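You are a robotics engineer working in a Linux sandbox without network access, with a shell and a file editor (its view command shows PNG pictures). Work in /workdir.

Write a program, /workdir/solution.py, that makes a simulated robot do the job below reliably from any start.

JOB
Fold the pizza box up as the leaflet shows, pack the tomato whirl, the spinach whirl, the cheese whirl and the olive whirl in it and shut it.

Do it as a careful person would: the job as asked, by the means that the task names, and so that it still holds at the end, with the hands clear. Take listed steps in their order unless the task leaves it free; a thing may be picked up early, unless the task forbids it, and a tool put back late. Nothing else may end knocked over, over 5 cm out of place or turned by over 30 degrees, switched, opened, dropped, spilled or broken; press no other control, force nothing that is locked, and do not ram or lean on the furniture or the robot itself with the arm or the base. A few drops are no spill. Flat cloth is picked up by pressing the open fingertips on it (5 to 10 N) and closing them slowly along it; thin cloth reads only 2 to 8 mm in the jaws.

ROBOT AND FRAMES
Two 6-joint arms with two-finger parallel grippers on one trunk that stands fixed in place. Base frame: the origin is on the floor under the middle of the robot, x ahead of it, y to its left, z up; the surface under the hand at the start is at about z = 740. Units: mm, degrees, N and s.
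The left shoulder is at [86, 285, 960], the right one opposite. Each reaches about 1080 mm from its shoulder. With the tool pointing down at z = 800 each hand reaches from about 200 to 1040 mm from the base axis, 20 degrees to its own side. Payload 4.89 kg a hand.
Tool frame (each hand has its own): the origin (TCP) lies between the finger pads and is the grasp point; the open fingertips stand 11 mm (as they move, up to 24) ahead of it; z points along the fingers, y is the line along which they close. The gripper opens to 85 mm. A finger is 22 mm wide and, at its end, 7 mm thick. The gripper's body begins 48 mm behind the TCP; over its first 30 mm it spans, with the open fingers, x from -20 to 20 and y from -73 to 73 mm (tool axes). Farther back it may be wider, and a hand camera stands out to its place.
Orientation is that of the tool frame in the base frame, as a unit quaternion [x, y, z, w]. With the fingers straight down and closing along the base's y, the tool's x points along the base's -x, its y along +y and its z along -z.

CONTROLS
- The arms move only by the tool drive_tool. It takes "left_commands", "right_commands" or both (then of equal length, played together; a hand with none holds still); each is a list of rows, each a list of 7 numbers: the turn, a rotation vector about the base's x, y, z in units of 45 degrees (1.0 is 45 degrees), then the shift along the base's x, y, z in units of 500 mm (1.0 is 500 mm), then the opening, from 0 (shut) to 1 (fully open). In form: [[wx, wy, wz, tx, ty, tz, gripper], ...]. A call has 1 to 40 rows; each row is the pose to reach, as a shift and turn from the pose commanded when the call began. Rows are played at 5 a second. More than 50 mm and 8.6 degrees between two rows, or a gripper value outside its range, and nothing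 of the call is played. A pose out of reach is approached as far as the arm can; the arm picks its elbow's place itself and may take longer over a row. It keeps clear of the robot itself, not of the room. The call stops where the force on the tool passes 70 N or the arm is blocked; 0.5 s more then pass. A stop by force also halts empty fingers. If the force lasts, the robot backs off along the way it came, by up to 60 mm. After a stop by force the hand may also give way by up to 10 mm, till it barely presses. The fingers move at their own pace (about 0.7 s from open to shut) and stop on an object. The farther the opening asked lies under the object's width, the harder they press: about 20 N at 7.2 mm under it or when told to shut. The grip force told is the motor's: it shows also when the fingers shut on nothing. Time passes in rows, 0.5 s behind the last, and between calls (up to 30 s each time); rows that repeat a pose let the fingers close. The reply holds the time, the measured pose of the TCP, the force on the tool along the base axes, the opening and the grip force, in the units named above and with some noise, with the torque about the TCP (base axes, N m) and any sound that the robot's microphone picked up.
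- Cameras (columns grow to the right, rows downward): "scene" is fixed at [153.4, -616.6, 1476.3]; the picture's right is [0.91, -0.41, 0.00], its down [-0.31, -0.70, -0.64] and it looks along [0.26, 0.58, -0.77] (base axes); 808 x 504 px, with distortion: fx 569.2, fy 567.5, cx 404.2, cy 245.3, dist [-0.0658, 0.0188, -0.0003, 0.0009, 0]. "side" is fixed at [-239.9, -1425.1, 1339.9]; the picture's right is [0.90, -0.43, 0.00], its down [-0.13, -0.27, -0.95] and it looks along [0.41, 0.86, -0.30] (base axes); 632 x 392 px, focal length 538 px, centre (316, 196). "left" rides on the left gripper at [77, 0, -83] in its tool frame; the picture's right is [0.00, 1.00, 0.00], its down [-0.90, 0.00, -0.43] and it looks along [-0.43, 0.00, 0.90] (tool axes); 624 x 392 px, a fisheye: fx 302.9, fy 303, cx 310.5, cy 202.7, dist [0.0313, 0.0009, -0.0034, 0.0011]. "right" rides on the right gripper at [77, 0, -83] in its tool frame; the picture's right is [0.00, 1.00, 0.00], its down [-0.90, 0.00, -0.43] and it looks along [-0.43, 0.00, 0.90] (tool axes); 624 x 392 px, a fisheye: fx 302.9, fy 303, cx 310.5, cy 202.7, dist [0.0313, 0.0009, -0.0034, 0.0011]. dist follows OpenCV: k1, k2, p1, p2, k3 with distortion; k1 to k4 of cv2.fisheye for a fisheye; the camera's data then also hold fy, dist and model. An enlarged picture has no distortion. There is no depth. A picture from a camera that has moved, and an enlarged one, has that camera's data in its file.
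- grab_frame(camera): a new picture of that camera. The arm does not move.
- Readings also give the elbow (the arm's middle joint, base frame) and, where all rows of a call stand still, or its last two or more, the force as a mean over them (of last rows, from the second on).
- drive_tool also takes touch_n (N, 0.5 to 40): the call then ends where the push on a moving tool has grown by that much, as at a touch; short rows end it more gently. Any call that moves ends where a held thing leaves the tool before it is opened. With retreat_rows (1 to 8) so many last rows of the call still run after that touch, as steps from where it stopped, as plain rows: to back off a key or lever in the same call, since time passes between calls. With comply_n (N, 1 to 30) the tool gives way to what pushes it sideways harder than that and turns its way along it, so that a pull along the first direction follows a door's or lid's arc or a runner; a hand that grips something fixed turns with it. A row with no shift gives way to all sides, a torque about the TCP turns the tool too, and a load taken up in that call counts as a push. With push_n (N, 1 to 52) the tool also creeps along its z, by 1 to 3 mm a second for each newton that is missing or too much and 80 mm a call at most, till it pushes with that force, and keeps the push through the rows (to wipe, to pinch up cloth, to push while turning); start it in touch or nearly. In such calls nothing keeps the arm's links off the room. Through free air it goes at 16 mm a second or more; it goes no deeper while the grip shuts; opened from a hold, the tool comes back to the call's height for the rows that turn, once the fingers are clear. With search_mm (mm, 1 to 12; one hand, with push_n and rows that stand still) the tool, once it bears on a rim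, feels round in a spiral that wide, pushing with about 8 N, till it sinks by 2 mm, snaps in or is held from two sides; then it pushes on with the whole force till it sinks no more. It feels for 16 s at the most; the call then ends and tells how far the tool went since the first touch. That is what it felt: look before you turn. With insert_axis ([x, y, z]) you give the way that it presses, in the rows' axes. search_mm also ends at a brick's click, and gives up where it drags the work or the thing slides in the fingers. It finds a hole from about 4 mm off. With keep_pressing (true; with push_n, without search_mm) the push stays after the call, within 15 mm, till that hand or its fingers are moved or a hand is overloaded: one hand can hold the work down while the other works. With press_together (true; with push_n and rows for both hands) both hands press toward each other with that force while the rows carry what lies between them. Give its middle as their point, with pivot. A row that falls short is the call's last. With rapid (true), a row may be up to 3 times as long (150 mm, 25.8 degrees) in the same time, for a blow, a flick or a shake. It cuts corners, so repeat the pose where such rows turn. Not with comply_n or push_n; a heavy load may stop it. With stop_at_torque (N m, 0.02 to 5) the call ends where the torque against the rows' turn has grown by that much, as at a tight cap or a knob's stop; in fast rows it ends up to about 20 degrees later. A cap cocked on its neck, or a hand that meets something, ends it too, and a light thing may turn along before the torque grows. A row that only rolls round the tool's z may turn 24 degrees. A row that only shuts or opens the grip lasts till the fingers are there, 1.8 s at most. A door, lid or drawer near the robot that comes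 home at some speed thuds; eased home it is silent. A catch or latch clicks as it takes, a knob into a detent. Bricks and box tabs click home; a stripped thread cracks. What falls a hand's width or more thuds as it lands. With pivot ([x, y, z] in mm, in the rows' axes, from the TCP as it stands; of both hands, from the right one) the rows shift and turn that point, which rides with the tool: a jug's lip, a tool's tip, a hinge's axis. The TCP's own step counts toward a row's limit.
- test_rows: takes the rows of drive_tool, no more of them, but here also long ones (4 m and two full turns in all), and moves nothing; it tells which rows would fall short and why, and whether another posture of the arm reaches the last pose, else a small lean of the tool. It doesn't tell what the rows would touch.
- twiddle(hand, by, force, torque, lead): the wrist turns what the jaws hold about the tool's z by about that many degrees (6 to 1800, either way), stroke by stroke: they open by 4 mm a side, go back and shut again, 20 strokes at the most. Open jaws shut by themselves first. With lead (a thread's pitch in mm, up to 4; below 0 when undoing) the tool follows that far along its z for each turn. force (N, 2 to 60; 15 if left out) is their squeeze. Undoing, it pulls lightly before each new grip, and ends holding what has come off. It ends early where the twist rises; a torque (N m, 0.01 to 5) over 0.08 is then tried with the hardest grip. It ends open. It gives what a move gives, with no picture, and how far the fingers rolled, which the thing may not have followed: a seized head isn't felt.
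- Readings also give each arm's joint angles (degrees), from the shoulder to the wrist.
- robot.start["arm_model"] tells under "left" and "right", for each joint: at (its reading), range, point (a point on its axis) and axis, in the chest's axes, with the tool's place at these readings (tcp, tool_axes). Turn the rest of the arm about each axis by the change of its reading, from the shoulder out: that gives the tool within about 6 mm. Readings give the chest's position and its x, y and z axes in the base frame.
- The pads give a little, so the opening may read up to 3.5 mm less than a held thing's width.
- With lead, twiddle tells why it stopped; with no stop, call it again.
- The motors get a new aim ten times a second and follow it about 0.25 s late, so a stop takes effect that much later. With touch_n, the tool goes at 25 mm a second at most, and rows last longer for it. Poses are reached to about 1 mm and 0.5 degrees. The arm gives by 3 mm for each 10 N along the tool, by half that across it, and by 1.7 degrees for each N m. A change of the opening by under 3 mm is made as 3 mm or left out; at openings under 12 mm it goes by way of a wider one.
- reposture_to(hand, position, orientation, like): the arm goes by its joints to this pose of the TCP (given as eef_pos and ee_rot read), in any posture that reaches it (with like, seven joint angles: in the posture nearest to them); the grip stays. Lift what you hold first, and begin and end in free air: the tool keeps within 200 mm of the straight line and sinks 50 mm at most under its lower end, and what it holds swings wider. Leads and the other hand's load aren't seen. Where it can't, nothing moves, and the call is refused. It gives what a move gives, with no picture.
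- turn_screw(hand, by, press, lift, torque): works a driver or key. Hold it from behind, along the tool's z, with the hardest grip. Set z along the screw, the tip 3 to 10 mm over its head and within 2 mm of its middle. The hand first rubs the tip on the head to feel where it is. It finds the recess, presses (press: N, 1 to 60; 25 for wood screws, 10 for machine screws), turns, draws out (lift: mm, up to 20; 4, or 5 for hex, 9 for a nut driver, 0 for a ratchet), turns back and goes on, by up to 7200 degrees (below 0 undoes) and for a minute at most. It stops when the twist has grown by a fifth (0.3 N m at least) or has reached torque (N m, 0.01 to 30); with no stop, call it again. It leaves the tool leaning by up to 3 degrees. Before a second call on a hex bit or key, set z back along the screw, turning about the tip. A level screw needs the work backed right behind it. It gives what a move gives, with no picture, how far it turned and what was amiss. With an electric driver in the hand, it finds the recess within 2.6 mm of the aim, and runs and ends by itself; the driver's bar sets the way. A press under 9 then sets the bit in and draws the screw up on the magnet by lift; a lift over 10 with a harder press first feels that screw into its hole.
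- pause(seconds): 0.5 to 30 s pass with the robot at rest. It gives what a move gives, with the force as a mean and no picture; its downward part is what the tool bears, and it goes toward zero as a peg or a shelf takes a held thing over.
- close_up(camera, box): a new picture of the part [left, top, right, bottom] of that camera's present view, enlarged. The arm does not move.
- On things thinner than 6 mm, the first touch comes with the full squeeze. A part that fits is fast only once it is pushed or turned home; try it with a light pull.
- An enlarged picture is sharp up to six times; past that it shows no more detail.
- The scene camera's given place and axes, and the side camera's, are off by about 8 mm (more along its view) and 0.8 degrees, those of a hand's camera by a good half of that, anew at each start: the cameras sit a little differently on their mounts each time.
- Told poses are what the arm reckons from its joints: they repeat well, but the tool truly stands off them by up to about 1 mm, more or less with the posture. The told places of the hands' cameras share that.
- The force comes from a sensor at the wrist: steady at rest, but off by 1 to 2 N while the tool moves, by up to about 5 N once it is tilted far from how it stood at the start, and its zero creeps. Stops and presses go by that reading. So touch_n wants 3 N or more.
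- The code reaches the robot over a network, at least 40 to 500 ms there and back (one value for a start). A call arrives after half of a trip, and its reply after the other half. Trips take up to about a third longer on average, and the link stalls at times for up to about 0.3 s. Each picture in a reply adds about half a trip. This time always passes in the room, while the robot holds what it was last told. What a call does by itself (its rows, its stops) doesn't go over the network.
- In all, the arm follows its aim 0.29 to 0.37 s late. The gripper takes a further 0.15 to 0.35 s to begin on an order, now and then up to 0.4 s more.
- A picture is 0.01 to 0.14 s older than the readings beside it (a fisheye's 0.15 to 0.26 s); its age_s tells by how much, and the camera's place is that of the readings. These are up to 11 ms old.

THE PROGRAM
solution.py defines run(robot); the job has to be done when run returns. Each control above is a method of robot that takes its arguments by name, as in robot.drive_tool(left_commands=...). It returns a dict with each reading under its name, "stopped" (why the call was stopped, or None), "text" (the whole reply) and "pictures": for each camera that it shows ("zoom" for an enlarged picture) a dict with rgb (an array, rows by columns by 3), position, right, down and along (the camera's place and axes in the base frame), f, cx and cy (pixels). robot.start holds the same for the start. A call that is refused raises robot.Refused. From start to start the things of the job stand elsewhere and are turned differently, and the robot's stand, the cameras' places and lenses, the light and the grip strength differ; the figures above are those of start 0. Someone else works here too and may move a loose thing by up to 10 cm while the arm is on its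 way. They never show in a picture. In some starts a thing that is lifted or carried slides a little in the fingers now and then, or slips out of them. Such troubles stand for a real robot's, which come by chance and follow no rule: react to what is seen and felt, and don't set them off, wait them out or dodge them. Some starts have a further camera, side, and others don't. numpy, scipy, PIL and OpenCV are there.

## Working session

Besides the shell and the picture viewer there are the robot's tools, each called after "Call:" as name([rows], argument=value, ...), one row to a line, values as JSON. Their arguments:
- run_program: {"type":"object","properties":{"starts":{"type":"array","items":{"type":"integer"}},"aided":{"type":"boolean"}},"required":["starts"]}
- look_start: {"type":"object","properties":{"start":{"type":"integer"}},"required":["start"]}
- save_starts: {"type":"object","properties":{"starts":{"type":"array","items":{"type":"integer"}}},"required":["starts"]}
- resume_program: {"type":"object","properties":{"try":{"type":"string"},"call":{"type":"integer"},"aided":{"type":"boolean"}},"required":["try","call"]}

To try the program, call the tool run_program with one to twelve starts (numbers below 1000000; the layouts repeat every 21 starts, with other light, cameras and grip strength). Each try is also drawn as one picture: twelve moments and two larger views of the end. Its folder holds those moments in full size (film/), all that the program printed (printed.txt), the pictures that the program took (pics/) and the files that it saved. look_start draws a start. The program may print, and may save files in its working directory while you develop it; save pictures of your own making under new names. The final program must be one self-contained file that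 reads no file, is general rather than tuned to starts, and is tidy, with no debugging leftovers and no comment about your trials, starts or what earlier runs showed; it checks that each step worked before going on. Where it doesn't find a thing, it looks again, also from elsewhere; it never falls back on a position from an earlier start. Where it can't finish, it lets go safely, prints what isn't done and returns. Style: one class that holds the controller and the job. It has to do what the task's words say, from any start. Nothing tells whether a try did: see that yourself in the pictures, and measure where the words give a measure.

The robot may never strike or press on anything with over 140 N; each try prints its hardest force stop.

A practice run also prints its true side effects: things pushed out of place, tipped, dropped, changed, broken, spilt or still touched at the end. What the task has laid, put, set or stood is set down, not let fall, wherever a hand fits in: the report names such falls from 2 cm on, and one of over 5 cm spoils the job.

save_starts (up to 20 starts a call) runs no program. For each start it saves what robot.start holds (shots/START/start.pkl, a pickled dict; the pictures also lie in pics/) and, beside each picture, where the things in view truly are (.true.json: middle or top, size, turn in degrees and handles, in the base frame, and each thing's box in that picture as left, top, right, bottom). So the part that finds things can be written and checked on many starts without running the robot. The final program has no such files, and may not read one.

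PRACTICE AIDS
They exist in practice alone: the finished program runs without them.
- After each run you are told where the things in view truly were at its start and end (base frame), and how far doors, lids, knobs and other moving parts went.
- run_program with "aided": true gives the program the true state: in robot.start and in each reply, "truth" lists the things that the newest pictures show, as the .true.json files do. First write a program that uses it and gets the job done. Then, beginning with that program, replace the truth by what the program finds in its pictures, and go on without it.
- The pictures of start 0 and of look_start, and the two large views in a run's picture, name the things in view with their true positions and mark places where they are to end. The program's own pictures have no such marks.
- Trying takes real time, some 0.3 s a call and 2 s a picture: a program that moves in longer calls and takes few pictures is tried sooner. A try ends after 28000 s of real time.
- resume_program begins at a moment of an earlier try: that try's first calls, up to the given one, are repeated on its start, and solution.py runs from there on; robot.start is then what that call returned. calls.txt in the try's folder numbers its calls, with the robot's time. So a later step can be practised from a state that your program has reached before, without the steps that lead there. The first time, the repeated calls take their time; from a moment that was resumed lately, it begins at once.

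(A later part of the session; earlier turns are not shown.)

View /workdir/m.png

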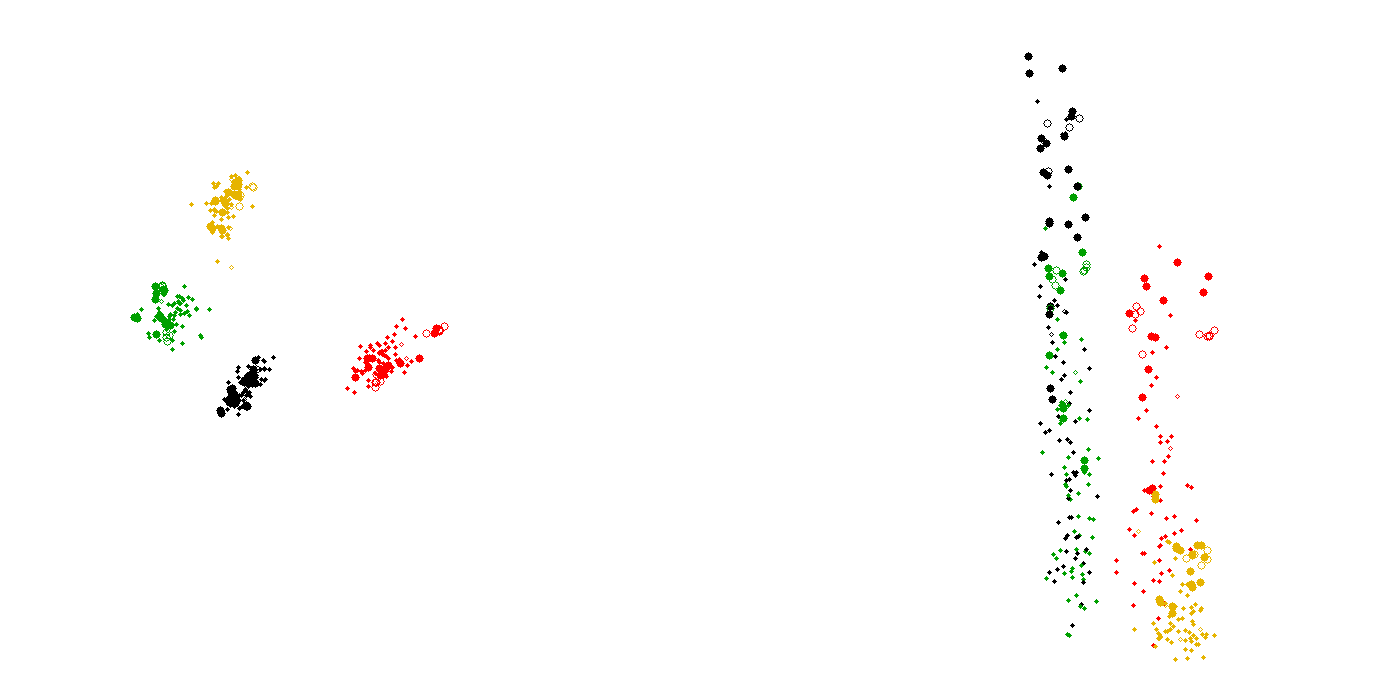

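```bash
cd /workdir && ls && wc -l src/* && cat build.sh
```

```text
__pycache__
build.sh
dev
last.sh
m.png
m_leaf.png
m_scene0.png
m_scene1.png
mk.sh
pics
r_a.png
r_b.png
r_c.png
res.sh
runs
shots
snap
solution.py
src
start0
  164 src/a_head.py
  143 src/b_class.py
  110 src/c_plan.py
  148 src/d_vision.py
   65 src/d_wfind.py
  255 src/e_steps.py
  272 src/f_job.py
   97 src/z_dev.py
 1254 total
#!/bin/bash
# ./build.sh -> final; ./build.sh dev [extra.py] -> with logging
cd /workdir
if [ "$1" = dev ]; then shift; cat src/[a-y]_*.py src/z_dev.py "$@" > solution.py; else cat src/[a-y]_*.py > solution.py; fi
python3 -m py_compile solution.py && wc -l solution.py
```

```bash
cd /workdir && cat src/a_head.py src/b_class.py
```

```text
"""Folds the pizza box as its leaflet shows, packs the four whirls and shuts the lid.

Lengths are in mm, angles in degrees, forces in N. The box frame has its origin on the table under the
middle of the box's floor: Y runs to the front wall, X to the side far from the robot, Z up.
"""
from collections import namedtuple
from contextlib import contextmanager, suppress
from functools import partial
from itertools import cycle, product

import cv2
import numpy as np
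from scipy.ndimage import map_coordinates
from scipy.spatial.transform import Rotation


def vec(*values):
    return np.array(values, float)


def sin(angle):
    return np.sin(np.radians(angle))


def cos(angle):
    return np.cos(np.radians(angle))


def length(v):
    return np.linalg.norm(v, axis=-1)


def unit(v):
    return v / (length(v)[..., None] + 1e-9)


def dot(a, b):
    return np.sum(a * b, axis=-1)


def turn(axis, angle=1):
    return cv2.Rodrigues(np.radians(angle) * axis)[0]


def turn_between(start, end):
    return np.degrees(Rotation.from_matrix(end @ start.T).as_rotvec())


def mirrored(half):
    return half + [(-x, y) for x, y in reversed(half)]


def padded(items, count):
    return items + items[-1:] * (count - len(items))


def shortfall(room, wanted):
    return np.maximum(0, wanted - room) ** 2 / wanted


X, Y, Z = np.eye(3)
TABLE = 740.0

# The blank, lying flat: each panel's parent, its direction from the crease, the crease's distance and its outline.
CARD, CREASE_TORQUE = 3.0, 255.
SIDE, FRONT, BACK, EAR, WING, LID, FLAP = 81.5, 86.5, 86.5, 83.2, 77.2, 134.4, 297.7
Panel = namedtuple('Panel', 'parent outward crease outline')
PANELS = {
    'floor': Panel(None, Y, -BACK, mirrored([(SIDE, FRONT), (SIDE, -BACK)])),
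    'front wall': Panel('floor', Y, FRONT, mirrored([(81, FRONT), (81, 134.5)])),
    'wall top': Panel('front wall', Y, 134.5, mirrored([(79, 134.5), (79, 141.4)])),
    'inner wall': Panel('wall top', Y, 141.4, mirrored([(78.5, 141.4), (76, 186), (60, 186), (58, 189), (30, 189),
                                                        (28, 186)])),
    'back wall': Panel('floor', -Y, BACK, mirrored([(81, -BACK), (81, -LID)])),
    'lid': Panel('back wall', -Y, LID, mirrored([(WING, -LID), (WING, -FLAP)])),
    'flap': Panel('lid', -Y, FLAP, mirrored([(71.5, -FLAP), (60, -337)])),
}
FLANKS = {'far': 1, 'near': -1}
PANELS.update({
    f'{flank} {name}': Panel(parent, outward, crease, [(sign * x, y) for x, y in outline])
    for flank, sign in FLANKS.items() for name, parent, outward, crease, outline in (
        ('side', 'floor', sign * X, SIDE, [(SIDE, EAR), (129.7, EAR), (129.7, -EAR), (SIDE, -EAR)]),
        ('front ear', f'{flank} side', Y, EAR, [(85, EAR), (85, 141.6), (118, 141.6), (127.6, 121), (127.6, EAR)]),
        ('back ear', f'{flank} side', -Y, EAR, [(85, -EAR), (85, -138.3), (118, -138.3), (127.6, -118), (127.6, -EAR)]),
        ('wing', 'lid', sign * X, WING, [(WING, -141), (92.5, -148), (109.5, -170), (116.7, -185), (116.7, -275),
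                                         (WING, -290.5)]))})
FLAT = dict.fromkeys(PANELS, 0.)
PLACE = ('x', 'y', 'yaw')

# The whirls, in packing order, with how strongly each one's spiral shows in red, green and blue; and their places.
SPIRALS = {'tomato': vec(.29, .61, .73), 'spinach': vec(.59, .43, .68), 'cheese': vec(.3, .38, .87), 'olive': vec(.55, .58, .6)}
SPOTS = np.array([(33, -35, 0), (-33, -35, 0), (33, 31, 0), (-33, 31, 0)], float)
ON_BOARD, IN_BOX = 21.5, 14.5
SOFT_GRIP = 47

# The arms and their grippers; gripper points are in tool axes, from the TCP, and balls are (x, y, z, radius).
HANDS = ('left', 'right')
OTHER = {'left': 'right', 'right': 'left'}
END = {'left': 1, 'right': -1}
ARM_BASE = {hand: vec(60, 420 * END[hand], 960) for hand in HANDS}
UPPER_ARM, FOREARM, WRIST_OFFSET, WRIST_LINK, TOOL_LENGTH = 425, 392, 134, 100, 242
JOINT_GIVE = vec(.22, .41, .1, 2.2, 2., 8.) * 1e-6
TIP = 23.9 * Z
HEEL, TOE = TIP + 11 * X, TIP - 11 * X
FINGER_CORNERS = np.array([TIP + (a * x, b * y, -back) for x, y, back in ((11, 5.5, 0), (11, 5.5, 24), (7, 12, 7), (7, 12, 24))
                           for a in (1, -1) for b in (1, -1)])
FINGER_BALLS = np.array([(0, 3, 12, 12), (0, 4, -4, 13), (0, 9, -20, 15), (0, 18, -36, 16)], float)
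HAND_BALLS = np.array([(0, 42, -62, 21), (0, -42, -62, 21), (0, 0, -62, 28), (80, 0, -95, 28), (45, 0, -112, 20)]
                      + [(0, 0, z, 42) for z in (-105, -145, -185, -225, -262)], float)
PARKED = {hand: vec(420, 330 * END[hand], TABLE + 270) for hand in HANDS}
HOLDING_FORCE = 44 * Z
TIP_CLEARANCE = 0.2
CARD_TINT = 0.42

Posture = namedtuple('Posture', 'slack housing pivots hinges')
View = namedtuple('View', 'camera data rgb tint card seen')

# A way point: the tool's point `at` goes to `point`, where the tool is to feel `force`, by `step` mm a row.
Way = namedtuple('Way', 'point axes at grip force step', defaults=(TIP, 0., 0 * Z, 40.))
# A move: way points for each hand that moves, a pause after them, whether they end by feeling for a surface,
# by how much the force at their end may differ from the expected one, and the push on the way that stops them.
Move = namedtuple('Move', 'left right pause feels leeway touch', defaults=((), (), 0, False, 30, None))
# A plan: the hand that holds the blank down and where, and the moves.
Plan = namedtuple('Plan', 'holder hold moves')
# A step: what makes its plan, the choices for that (the better first), the angles that it leaves and those that must hold.
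Step = namedtuple('Step', 'name planner choices leaves limits', defaults=({}, {}))


class Trouble(Exception):
    """A step did not go as planned."""


def tool(azimuth, lean_x=0, lean_y=0):
    """Tool axes: pointing down, the camera toward the azimuth, the wrist leaning toward X and toward Y."""
    return turn(Y, lean_x) @ turn(X, -lean_y) @ turn(Z, azimuth - 180) @ np.diag([-1., 1, -1])


def leading(axes, direction):
    """The corner or edge of the shut fingers' tip that lies farthest in a direction."""
    ahead = FINGER_CORNERS[:4] @ axes.T @ direction
    return FINGER_CORNERS[:4][ahead > ahead.max() - .3].mean(0)


def panel_frame(name, angles):
    """The turn and shift that take a panel from the flat blank to its place in the box frame."""
    if name is None:
        return np.eye(3), 0 * Z
    panel = PANELS[name]
    axes, shift = panel_frame(panel.parent, angles)
    crease = panel.outward * panel.crease + CARD / 2 * Z
    fold = turn(np.cross(panel.outward, Z), angles.get(name, 0))
    return axes @ fold, shift + axes @ (crease - fold @ crease)


def on_panel(name, point, angles):
    """Where a point of the flat blank goes with its panel, and how the panel is turned."""
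    axes, shift = panel_frame(name, angles)
    return axes @ point + shift, axes


def raised(way, height, step=40.):
    return way._replace(point=way.point + height * Z, force=0 * Z, step=step)


class PizzaBoxPacker:
    def __init__(self, robot):
        self.robot = robot
        self.reading = robot.start
        self.aimed = {hand: self.pose(hand) for hand in HANDS}
        self.stands = {hand: Way(*self.pose(hand), 0 * Z, min(85., self.reading[hand + '_opening'])) for hand in HANDS}
        self.holder = self.hold = None
        self.state = dict.fromkeys(['x', 'y', 'yaw', 'blur', *PANELS, *product((*HANDS, 'scene'), range(6))], 0.)
        self.grey = {}
        self.rim, self.rim_panel = self.sample_rims()
        self.whirls = {}
        self.views = []
        self.table_edge = None
        self.wall = self.wall_limit(0)

    # ---------------------------------------------------------------- the arms

    def call(self, control, **arguments):
        reply = getattr(self.robot, control)(**arguments)
        if 'left_eef_pos' in reply:
            self.reading = reply
        return reply

    def pose(self, hand):
        return vec(*self.reading[hand + '_eef_pos']), Rotation.from_quat(self.reading[hand + '_ee_rot']).as_matrix()

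    def force(self, hand):
        return vec(*self.reading[hand + '_wrist_force'])

    def holds_whirl(self, hand):
        return self.reading[hand + '_grip_force'] > .8 and 35 < self.reading[hand + '_opening'] < 57

    @staticmethod
    def posture(hand, tcp, axes):
        """The elbow-up posture for tool poses: how far it is from the arm's limits, and its joints' places and axes."""
        base, side, along = ARM_BASE[hand], END[hand], axes[..., 2]
        wrist = tcp - TOOL_LENGTH * along
        dx, dy = wrist[..., 0] - base[0], wrist[..., 1] - base[1]
        heading = np.arctan2(dy, dx) + side * np.arcsin(np.minimum(1, WRIST_OFFSET / np.hypot(dx, dy)))
        ahead = np.stack([np.cos(heading), np.sin(heading), 0 * heading], -1)
        across = np.cross(Z, ahead)
        link = unit(np.cross(along, across))
        knuckle = wrist - WRIST_LINK * link
        out, up = dot(knuckle - base, ahead), knuckle[..., 2] - base[2]
        span = np.hypot(out, up)
        roll = np.degrees(np.arccos(np.clip(-dot(axes[..., 0], link), -1, 1)))
        slack = np.minimum(np.minimum(UPPER_ARM + FOREARM - 10 - span, out - 148), 3 * (165 - roll))
        bend = np.clip((UPPER_ARM ** 2 + span ** 2 - FOREARM ** 2) / (2 * UPPER_ARM * span), -1, 1)
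        lift = (np.arctan2(up, out) + np.arccos(bend))[..., None]
        elbow = base + UPPER_ARM * (np.cos(lift) * ahead + np.sin(lift) * Z)
        return Posture(slack, knuckle + 147 * side * across, (base, base, elbow, knuckle, knuckle, wrist),
                       (Z, across, across, across, link, along))

    def balls(self, hand, tcp, axes, opening):
        """Balls that cover the arm and, last, its gripper: their centres for each pose, and their radii."""
        _, housing, (base, _, elbow, knuckle, _, wrist), (_, across, _, _, link, _) = self.posture(hand, tcp, axes)
        inward = -END[hand] * across
        limbs = ((base + 138 * inward, elbow + 138 * inward, 57, 6), (elbow + 7 * inward, knuckle - 127 * inward, 42, 9),
                 (housing, knuckle, 42, 4), (knuckle - 10 * link, wrist, 42, 3))
        arm = [(a + (b - a) * t, radius) for a, b, radius, count in limbs for t in np.linspace(0, 1, count)]
        finger = FINGER_BALLS + vec(0, opening * .56, -opening ** 2 / 560, 0)
        gripper = [(tcp + axes @ ball[:3], ball[3]) for ball in (*HAND_BALLS, *finger, *finger * vec(1, -1, 1, 1))]
        centres, radii = zip(*arm, *gripper)
        return np.stack(centres, -2), np.array(radii)

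    def aim(self, hand, way):
        """The pose to command so that the arm, giving under the way point's force, stands at the way point."""
        tcp, along, force = way.point - way.axes @ way.at, way.axes[:, 2], way.force
        moment = np.cross(way.axes @ way.at, force)
        _, _, pivots, hinges = self.posture(hand, tcp, way.axes)
        levers = np.array([(*np.cross(hinge, tcp - pivot), *hinge) for pivot, hinge in zip(pivots, hinges)])
        give = (JOINT_GIVE * (levers @ (*force, *moment))) @ levers
        give += (*(.185 * force + .115 * along * (along @ force)), *(1.84e-5 * moment))
        return tcp - give[:3], turn(-np.degrees(give[3:])) @ way.axes

    def rows(self, move):
        """Cuts a move into rows: for each hand that moves, the position, axes and opening to command."""
        ways = {hand: getattr(move, hand) for hand in HANDS if getattr(move, hand)}
        last, rows = self.aimed, {hand: [] for hand in ways}
        for index in range(max(map(len, ways.values()))):
            way = {hand: ways[hand][min(index, len(ways[hand]) - 1)] for hand in ways}
            goal = {hand: self.aim(hand, way[hand]) for hand in ways}
            shift = {hand: goal[hand][0] - last[hand][0] for hand in ways}
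            swivel = {hand: turn_between(last[hand][1], goal[hand][1]) for hand in ways}
            count = int(np.ceil(max(max(length(shift[hand]) / way[hand].step, length(swivel[hand]) / 8, 1) for hand in ways)))
            for hand in ways:
                rows[hand] += [(last[hand][0] + t * shift[hand], turn(t * swivel[hand]) @ last[hand][1], way[hand].grip)
                               for t in np.arange(1, count + 1) / count]
            last = goal
        return rows

    def go(self, move):
        """Plays a move given in the base frame. A hand that holds the blank bears against the other's push."""
        if self.holder and getattr(move, self.holder):
            self.holder = self.hold = None
        if self.holder:
            pushes = [way.force * (X + Y) for way in getattr(move, OTHER[self.holder])]
            move = move._replace(**{self.holder: [self.stands[self.holder]._replace(force=HOLDING_FORCE - .9 * push)
                                                  for push in pushes]})
        rows = self.rows(move)
        for first in range(0, len(next(iter(rows.values()))), 40):
            part = {hand: rows[hand][first:first + 40] for hand in rows}
            guard = {'touch_n': move.touch} if move.touch else {}
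            reply = self.call('drive_tool', **guard, **{hand + '_commands': [
                [*(turn_between(self.aimed[hand][1], axes) / 45).tolist(), *((tcp - self.aimed[hand][0]) / 500).tolist(),
                 float(grip / 85)] for tcp, axes, grip in part[hand]] for hand in part})
            short = [hand for hand in part if reply['stopped'] or f'{hand} hand out of reach' in reply['text']]
            for hand in part:
                self.aimed[hand] = self.pose(hand) if hand in short else part[hand][-1][:2]
                self.stands[hand] = Way(*self.pose(hand), 0 * Z, part[hand][-1][2])
            if short:
                self.holder = self.hold = None
                raise Trouble(reply['stopped'] or f'the {short[0]} arm fell short')
        self.stands.update({hand: getattr(move, hand)[-1] for hand in rows})
        for hand in rows:
            if length(self.force(hand) - self.stands[hand].force) > (30 if hand == self.holder else move.leeway):
                if hand == self.holder:
                    self.holder = self.hold = None
                raise Trouble(f'the {hand} hand does not feel what it should')
        if move.pause:
            self.call('pause', seconds=move.pause)

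    def place(self):
        return vec(*(self.state[name] for name in PLACE))

    def box_frame(self, place=None):
        x, y, yaw = self.place() if place is None else place
        return turn(Z, yaw), vec(x, y, TABLE)

    def in_base(self, way, place=None):
        axes, origin = self.box_frame(place)
        return way._replace(point=origin + axes @ way.point, axes=axes @ way.axes, force=axes @ way.force)

    def play(self, *moves):
        """Plays moves given in the box frame. Where a hand has felt a surface, its later moves go by where that truly is."""
        found = dict.fromkeys(HANDS, 0 * Z)
        for move in moves:
            ways = {hand: [way._replace(point=way.point + found[hand]) for way in map(self.in_base, getattr(move, hand))]
                    for hand in HANDS if getattr(move, hand)}
            self.go(move._replace(**ways))
            for hand in ways if move.feels else ():
                (tcp, axes), way = self.pose(hand), ways[hand][-1]
                found[hand] = found[hand] + unit(way.force) * dot(unit(way.force), tcp + axes @ way.at - way.point)
```

```bash
cd /workdir && cat src/c_plan.py src/d_vision.py src/d_wfind.py
```

```text
    # ---------------------------------------------------------------- reach and room

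    @staticmethod
    def tracks(plan):
        """The TCP positions and axes of each hand in a plan, side by side, and its widest opening."""
        ways, done = {plan.holder: [plan.hold]} if plan.holder else {}, 1
        for move in plan.moves:
            count = max(len(move.left), len(move.right))
            for hand in HANDS:
                added = list(getattr(move, hand))
                if added or hand in ways:
                    earlier = ways.get(hand) or added[:1]
                    ways[hand] = padded(padded(earlier, done) + added, done + count)
            done += count
        return {hand: (np.array([way.point - way.axes @ way.at for way in track]), np.array([way.axes for way in track]),
                       max(way.grip for way in track)) for hand, track in ways.items()}

    @staticmethod
    def placed(tracks, places):
        """Tracks in the base frame, with the box at each of the places (x, y, yaw)."""
        frames = Rotation.from_euler('z', places[:, 2:], degrees=True).as_matrix()[:, None]
        origins = np.column_stack([places[:, :2], np.full(len(places), TABLE)])[:, None]
        return {hand: (origins + (frames @ tcp[..., None])[..., 0], frames @ axes, opening)
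                for hand, (tcp, axes, opening) in tracks.items()}

    @staticmethod
    def gap(centres, radii, other_centres, other_radii):
        """The least gap between two sets of balls, for each pose."""
        squares = (dot(centres, centres)[..., :, None] + dot(other_centres, other_centres)[..., None, :]
                   - 2 * centres @ np.swapaxes(other_centres, -1, -2))
        return (np.sqrt(np.abs(squares)) - radii[:, None] - other_radii).min((-1, -2))

    def wall_limit(self, heading, table_end=0):
        """The direction along the table to its left, where a wall may stand, and how far the left arm may go that way."""
        start, along = self.robot.start, turn(Z, heading) @ Y
        posture = self.posture('left', vec(*start['left_eef_pos']), Rotation.from_quat(start['left_ee_rot']).as_matrix())
        return along, max(table_end + 10, posture.housing @ along + 42, ARM_BASE['left'] @ along + 60)

    def stretch(self, tracks):
        """For each pose, a cost for coming near an arm's limits or the wall."""
        along, limit = self.wall
        postures = [self.posture(hand, tcp, axes) for hand, (tcp, axes, _) in tracks.items()]
        return sum(shortfall(arm.slack, 30) + 3 * shortfall(limit - 42 - arm.housing @ along, 15) for arm in postures)

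    def crowding(self, tracks, points=None):
        """For each pose, a cost for the arms coming near each other or the points."""
        balls = [self.balls(hand, *track) for hand, track in tracks.items()]
        cost = 3 * shortfall(self.gap(*balls[0], *balls[1]), 20) if len(balls) == 2 else 0
        return cost if points is None else cost + sum(3 * shortfall(self.gap(*arm, points, 0), 20) for arm in balls)

    def ratings(self, step, angles, places, stride=1, thorough=True):
        """Every way of choosing for a step, with its cost at each place of the box: for reach, room and preference."""
        for picks in product(*map(enumerate, step.choices.values())):
            ranks, values = zip(*picks)
            choices = dict(zip(step.choices, values))
            tracks = self.placed({hand: (tcp[::stride], axes[::stride], grip) for hand, (tcp, axes, grip)
                                  in self.tracks(step.planner(angles, **choices)).items()}, places)
            crowding = self.crowding(tracks).max(1) if thorough and len(tracks) == 2 else 0
            yield choices, 2 * sum(ranks) + self.stretch(tracks).max(1) + crowding

    def choose(self, step, places=None):
        """The choices with which a step has the most reach and room."""
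        places = np.array([self.place()]) if places is None else places
        return min(self.ratings(step, self.state, places), key=lambda rating: rating[1].max())[0]

    def travel(self, **goals):
        """Takes hands to their goals in the base frame, together or in turn, at the height that leaves the most room."""
        def over(way, height):
            return raised(way, max(0, TABLE + height - way.point[2]))

        def cost(route):
            poses, total = {hand: [(*self.aimed[hand], self.stands[hand].grip)] for hand in HANDS}, 0
            for move in route:
                rows = self.rows(move)
                count = max(map(len, rows.values()))
                poses = {hand: rows.get(hand) or poses[hand][-1:] * count for hand in HANDS}
                tracks = {hand: [np.array(part) for part in zip(*poses[hand])] for hand in HANDS}
                tracks = {hand: (tcp, axes, grips.max()) for hand, (tcp, axes, grips) in tracks.items()}
                total += count + self.crowding(tracks).sum()
                moving = {hand: tracks[hand] for hand in rows}
                total += self.stretch(moving).sum() + sum(self.crowding({hand: moving[hand]}, box).sum() for hand in moving)
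            return total

        box = self.rim_points(self.state)[1, ::2]
        orders = [[goals]] + ([[[hand], [OTHER[hand]]] for hand in HANDS] if len(goals) == 2 else [])
        routes = [[Move(**{hand: [over(self.stands[hand], height), over(goals[hand], height), goals[hand]] for hand in group})
                   for group in order] for height in (90, 150, 220, 290) for order in orders]
        for move in min(routes, key=cost):
            self.go(move)

    def lookout(self, hand, target, height, swivel=0):
        """A pose from which a hand's camera sees a place on the table, leaning back and keeping off the wall as need be."""
        home = unit((ARM_BASE[hand] - target) * (X + Y))

        def rated(shift, lean):
            axes = turn(np.cross(Z, home), lean) @ tool(np.degrees(np.arctan2(home[1], home[0])) + swivel)
            tip = target - shift * self.wall[0] - height / cos(lean) * axes[:, 2] + 20 * axes[:, 0]
            return self.stretch({hand: (tip - axes @ TIP, axes, 0)}) + (shift + lean) / 10, Way(tip, axes)

        return min((rated(*pick) for pick in product(range(0, 301, 25), (0, 10, 20, 30))), key=lambda rating: rating[0])[1]

    def box_lookout(self, hand, hold=None, above=90, swivel=0):
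        """The lookout over a hand's own end of the box, clear of the other hand's hold."""
        axes, origin = self.box_frame()
        rim = (self.rim_points(self.state)[1] - origin) @ axes
        along = max(70 if hand == 'left' else 170, END[hand] * hold.point[1] + 140 if hold else 0)
        top = max(50, rim[END[hand] * rim[:, 1] > along - 150, 2].max())
        way = self.lookout(hand, origin + END[hand] * along * axes[:, 1], top + above, swivel)
        return way._replace(grip=SOFT_GRIP) if self.holds_whirl(hand) else way

    # ---------------------------------------------------------------- the box in the pictures

    @staticmethod
    def sample_rims(spacing=5.):
        """Points round every panel of the flat blank, and the panel that each belongs to."""
        points, owners = [], []
        for index, panel in enumerate(PANELS.values()):
            corners = np.array([(x, y, 0.) for x, y in panel.outline])
            for a, b in zip(corners, np.roll(corners, -1, 0)):
                count = int(np.ceil(np.linalg.norm(b - a) / spacing))
                points += list(np.linspace(a, b, count, endpoint=False))
                owners += [index] * count
        return np.array(points), np.array(owners)

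    def rim_points(self, state):
        """The rim points on the card's two faces, in the base frame. While the lid is held flat, the rest tips up."""
        angles = {**state, 'floor': state['back wall'] if self.hold and self.hold.point[1] < -LID else 0}
        axes, shifts = (np.array(part)[self.rim_panel] for part in zip(*(panel_frame(name, angles) for name in PANELS)))
        outer = np.einsum('nij,nj->ni', axes, self.rim) + shifts
        box_axes, origin = self.box_frame([state[name] for name in PLACE])
        return origin + np.stack([outer, outer + CARD * axes[..., 2]]) @ box_axes.T

    @staticmethod
    def camera_pose(camera, data, state):
        """A camera's place and axes, corrected for how it sits on its mount."""
        mount = np.array([state[camera, i] for i in range(6)])
        axes = np.array([data['right'], data['down'], data['along']], float).T
        return data['position'] + axes @ mount[:3], axes @ turn(mount[3:])

    def project(self, view, points, state=None):
        data = view.data
        position, axes = self.camera_pose(view.camera, data, state or self.state)
        x, y, z = np.moveaxis((points - position) @ axes, -1, 0)
        k = data.get('dist', np.zeros(5))
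        if data.get('model') == 'fisheye':
            radius = np.hypot(x, y) + 1e-9
            angle = np.minimum(np.arctan2(radius, z), 1.7)
            scale = angle * np.polyval([*k[3::-1], 1], angle ** 2) / radius
            a, b = x * scale, y * scale
        else:
            a, b = np.clip([x, y] / np.maximum(z, 1), -1.5, 1.5)
            square = a * a + b * b
            scale = np.polyval([k[4], k[1], k[0], 1], square)
            a, b = (a * scale + 2 * k[2] * a * b + k[3] * (square + 2 * a * a),
                    b * scale + 2 * k[3] * a * b + k[2] * (square + 2 * b * b))
        return np.stack([data['f'] * a + data['cx'], data.get('fy', data['f']) * b + data['cy']], -1)

    @staticmethod
    def sample(image, pixels, outside=0.):
        return map_coordinates(image, [pixels[..., 1], pixels[..., 0]], order=1, cval=outside)

    def make_view(self, camera, data):
        """Marks how much like card each pixel's colour is, and which pixels the arms leave free."""
        rgb = cv2.GaussianBlur(data['rgb'].astype(np.float32), (0, 0), .6) + 4
        tint, light = np.log(rgb[..., 0] / rgb[..., 2]), rgb.max(2)
        dark = light < .3 * np.percentile(light, 90)
        tint -= self.grey.setdefault(camera, np.percentile(tint[~dark], 40))
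        card = np.clip(tint / CARD_TINT, 0, 1)
        seen = (~dark | (cv2.blur(card, (5, 5)) > .6)).astype(np.uint8)
        view = View(camera, data, rgb, tint, card, seen)
        position, axes = self.camera_pose(camera, data, self.state)
        ring = np.linspace(0, 360, 16, endpoint=False)[:, None]
        for hand in HANDS:
            tcp, tool_axes = self.pose(hand)
            whirl = [(tcp + 12 * tool_axes[:, 2], 33)] if self.holds_whirl(hand) else []
            for centre, radius in (*zip(*self.balls(hand, tcp, tool_axes, self.reading[hand + '_opening'])), *whirl):
                ray = centre - position
                if ray @ axes[:, 2] > radius:
                    right = unit(np.cross(axes[:, 1], ray))
                    circle = centre + (radius + 2) * (cos(ring) * right + sin(ring) * np.cross(unit(ray), right))
                    cv2.fillPoly(seen, [self.project(view, circle).astype(np.int32)], 0)
        return view._replace(seen=seen.astype(np.float32))

    def look(self, cameras=HANDS):
        self.views = [self.make_view(camera, self.call('grab_frame', camera=camera)['pictures'][camera]) for camera in cameras]
        return self.views

    def cover(self, view, pixels):
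        """The pixels that the box covers, given where its rim points lie in the picture."""
        mask = np.zeros(view.card.shape, np.uint8)
        for face in np.round(pixels * 8).astype(np.int32):
            for outline in np.split(face, np.flatnonzero(np.diff(self.rim_panel)) + 1):
                cv2.fillPoly(mask, [outline], 1, shift=3)
        return mask

    def search(self, views, **choices):
        """Takes into the state that combination of the choices with which the box best covers the card in the pictures."""
        votes = [(2 * view.card - 1) * view.seen * ((view.data['position'][2] - TABLE) / view.data['f']) ** 2 for view in views]

        def merit(state):
            points = self.rim_points(state)[1:]
            covered = sum(cv2.sumElems(cv2.copyTo(vote, self.cover(view, self.project(view, points, state))))[0]
                          for view, vote in zip(views, votes))
            return covered - 4 * sum(abs(state[name] - self.state[name]) for name in choices)

        self.state = max(({**self.state, **dict(zip(choices, values))} for values in product(*choices.values())), key=merit)

    def find_edges(self, view, points, reach):
        """Pairs the rim points on the box's silhouette with the card's edges, looked for up to reach pixels away."""
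        pixels = self.project(view, points)
        mask = self.cover(view, pixels).astype(np.float32)
        ahead, behind = np.roll(pixels[0], -1, 0) - pixels[0], pixels[0] - np.roll(pixels[0], 1, 0)
        straight = np.flatnonzero((dot(unit(ahead), unit(behind)) > .95) & (length(ahead) > 1)
                                  & (length(points[0] - view.data['position']) > 118))
        normal = unit(ahead + behind)[straight] @ [[0, 1], [-1, 0]]
        index, normal = np.tile(straight, 2), np.vstack([normal, -normal])
        face = (dot(pixels[1, index] - pixels[0, index], normal) > 0).astype(int)
        line = lambda offsets: pixels[face, index][:, None] + np.asarray(offsets)[:, None] * normal[:, None]
        free = ((self.sample(mask, line([2, 4, 6])).max(1) < .3)
                & (self.sample(view.seen, line([-5, -2, 2, 5])).min(1) > .9))
        index, normal, face = index[free], normal[free], face[free]
        offsets = np.arange(-reach - 4, reach + 5)
        card, seen = self.sample(view.card, line(offsets)), self.sample(view.seen, line(offsets))
        windows = np.lib.stride_tricks.sliding_window_view(card, 9, 1)
        steps = windows[..., :4].mean(2) - windows[..., 5:].mean(2)
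        steps *= np.lib.stride_tricks.sliding_window_view(seen, 9, 1).min(2) > .9
        best = np.argmax(steps - .15 * np.abs(offsets[4:-4]) / reach, 1)
        rows = np.arange(len(best))
        inside, outside = windows[rows, best, :2].mean(1), windows[rows, best, 7:].mean(1)
        share = (windows[rows, best, 2:7] - outside[:, None]) / np.maximum(inside - outside, .3)[:, None]
        miss = offsets[4:-4][best] + share.sum(1) - 2.5
        return face, index, normal, dot(pixels[face, index], normal) + miss, steps[rows, best] > .55

    def fit(self, views, leeway):
        """Fits the named parts of the state, each within about its leeway, to the card's edges; returns the share found."""
        leeway = {'blur': .5, **leeway}
        names, spread = list(leeway), np.array(list(leeway.values()))
        before = np.array([self.state[name] for name in names])
        for reach in (14, 10, 7, 5, 4, 3, 3):
            points = self.rim_points(self.state)
            edges = [self.find_edges(view, points, reach) for view in views]

            def misses(state):
                moved = self.rim_points(state)
                return np.concatenate([dot(self.project(view, moved[face, index], state), normal) + state['blur'] - target
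                                       for view, (face, index, normal, target, _) in zip(views, edges)])

            miss, found = misses(self.state), np.concatenate([edge[4] for edge in edges])
            slopes = np.array([misses({**self.state, name: self.state[name] + .01}) - miss for name in names]).T / .01
            offset = np.array([self.state[name] for name in names]) - before
            change = np.zeros(len(names))
            for _ in range(4):
                weight = found / (1 + ((miss + slopes @ change) / (reach / 4)) ** 2) / 4
                variance = np.linalg.inv(slopes.T * weight @ slopes + np.diag(spread ** -2.))
                change = -variance @ (slopes.T @ (weight * miss) + offset / spread ** 2)
            self.state.update({name: self.state[name] + step for name, step in zip(names, change)})
        return (found & (np.abs(miss) < 2.5)).sum() / (len(miss) + 10)

    def find_box(self, views, spans, step):
        """Looks for the box within the spans (x, y, yaw) round its last place, from coarse to fine."""
        spans, step = vec(*spans), vec(step, step, step / 3)
        while step[0] > 4:
            counts = np.ceil(spans / step)
            self.search(views, **{name: self.state[name] + np.arange(-count, count + 1) * size
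                                  for name, count, size in zip(PLACE, counts, step)})
            spans, step = step, step / 2

    def find_table_edge(self, views, origin, headings):
        """An edge of the table near a point on it, as a heading and a distance from the base: a long, sharp drop in light."""
        depths, sideways = np.arange(-480, -30, 3.), np.arange(-400, 401, 16.)
        best, edge = 0, None
        for heading in headings:
            inward, along, _ = turn(Z, heading).T
            votes = 0
            for view in views:
                pixels = self.project(view, origin + depths[:, None, None] * inward + sideways[:, None] * along)
                light = self.sample(view.rgb[..., 2], pixels, 1.)
                bare = self.sample(view.seen * (view.card < .5), pixels) > .9
                drop = 1 - light[:-3] / light[3:]
                drop -= np.maximum(np.abs(np.roll(drop, -4, 0)), 0)
                votes = np.maximum(votes, np.clip(drop * 5, 0, 1) * bare[3:] * bare[:-3])
            votes = np.convolve(votes.sum(1), np.ones(3) / 3, 'same')
            if votes.max() > best:
                best, edge = votes.max(), (heading, origin @ inward + depths[votes.argmax()] + 4.5)
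        return edge if best > 9 else None

    def find_whirls(self, view, height=ON_BOARD):
        """The whirls in a picture, by name: round, more orange than what lies about them, with a spiral of their colour."""
        pitch, steps = 1.5, np.arange(-220, 221)
        camera = self.camera_pose(view.camera, view.data, self.state)[0]
        points = camera * (X + Y) + TABLE * Z + pitch * (steps[:, None, None] * X + steps[:, None] * Y)
        slant = length((points - camera)[..., :2]) / (camera[2] - TABLE)
        low, middle, top = (self.project(view, points + (height + rise) * Z) for rise in (-7, 0, 7))
        radius = pitch * np.hypot(*np.mgrid[-26:27, -26:27])

        def mean(image, inner, outer):
            ring = (inner <= radius) & (radius <= outer)
            return cv2.filter2D(image.astype(np.float32), -1, ring / ring.sum())

        dough = np.log(view.rgb[..., 0]) + 2 * np.clip(view.tint, 0, .7)
        dough = np.min([cv2.morphologyEx(self.sample(dough, pixels), cv2.MORPH_CLOSE, np.ones((3, 3))) for pixels in (low, top)], 0)
        contrast = ((mean(dough, 21, 25) - mean(dough, 29, 33)) * (mean(self.sample(view.tint, middle) > .52, 0, 24) > .75)
                    * (mean(self.sample(view.seen, middle), 0, 24) > .8) * (slant < np.where(self.inside(points), .9, 1.6)))
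        colours = np.log(np.stack([self.sample(view.rgb[..., i], top, 4.) for i in range(3)], -1))
        detail = colours - cv2.GaussianBlur(colours, (0, 0), 3)
        found = {}
        while contrast.max() > .2:
            centre = points[np.unravel_index(contrast.argmax(), contrast.shape)]
            distance = length(points - centre)
            spiral = detail[distance < 17].std(0)
            name = max(SPIRALS, key=lambda kind: unit(SPIRALS[kind]) @ spiral)
            if length(spiral) > .12 and (contrast.max() > .55 or self.inside(centre)):
                found.setdefault(name, centre)
            contrast[distance < 48] = 0
        return found

    def in_box_frame(self, points):
        axes, origin = self.box_frame()
        return (points - origin) @ axes

    def inside(self, points):
        return np.abs(self.in_box_frame(points))[..., :2].max(-1) < 62
```

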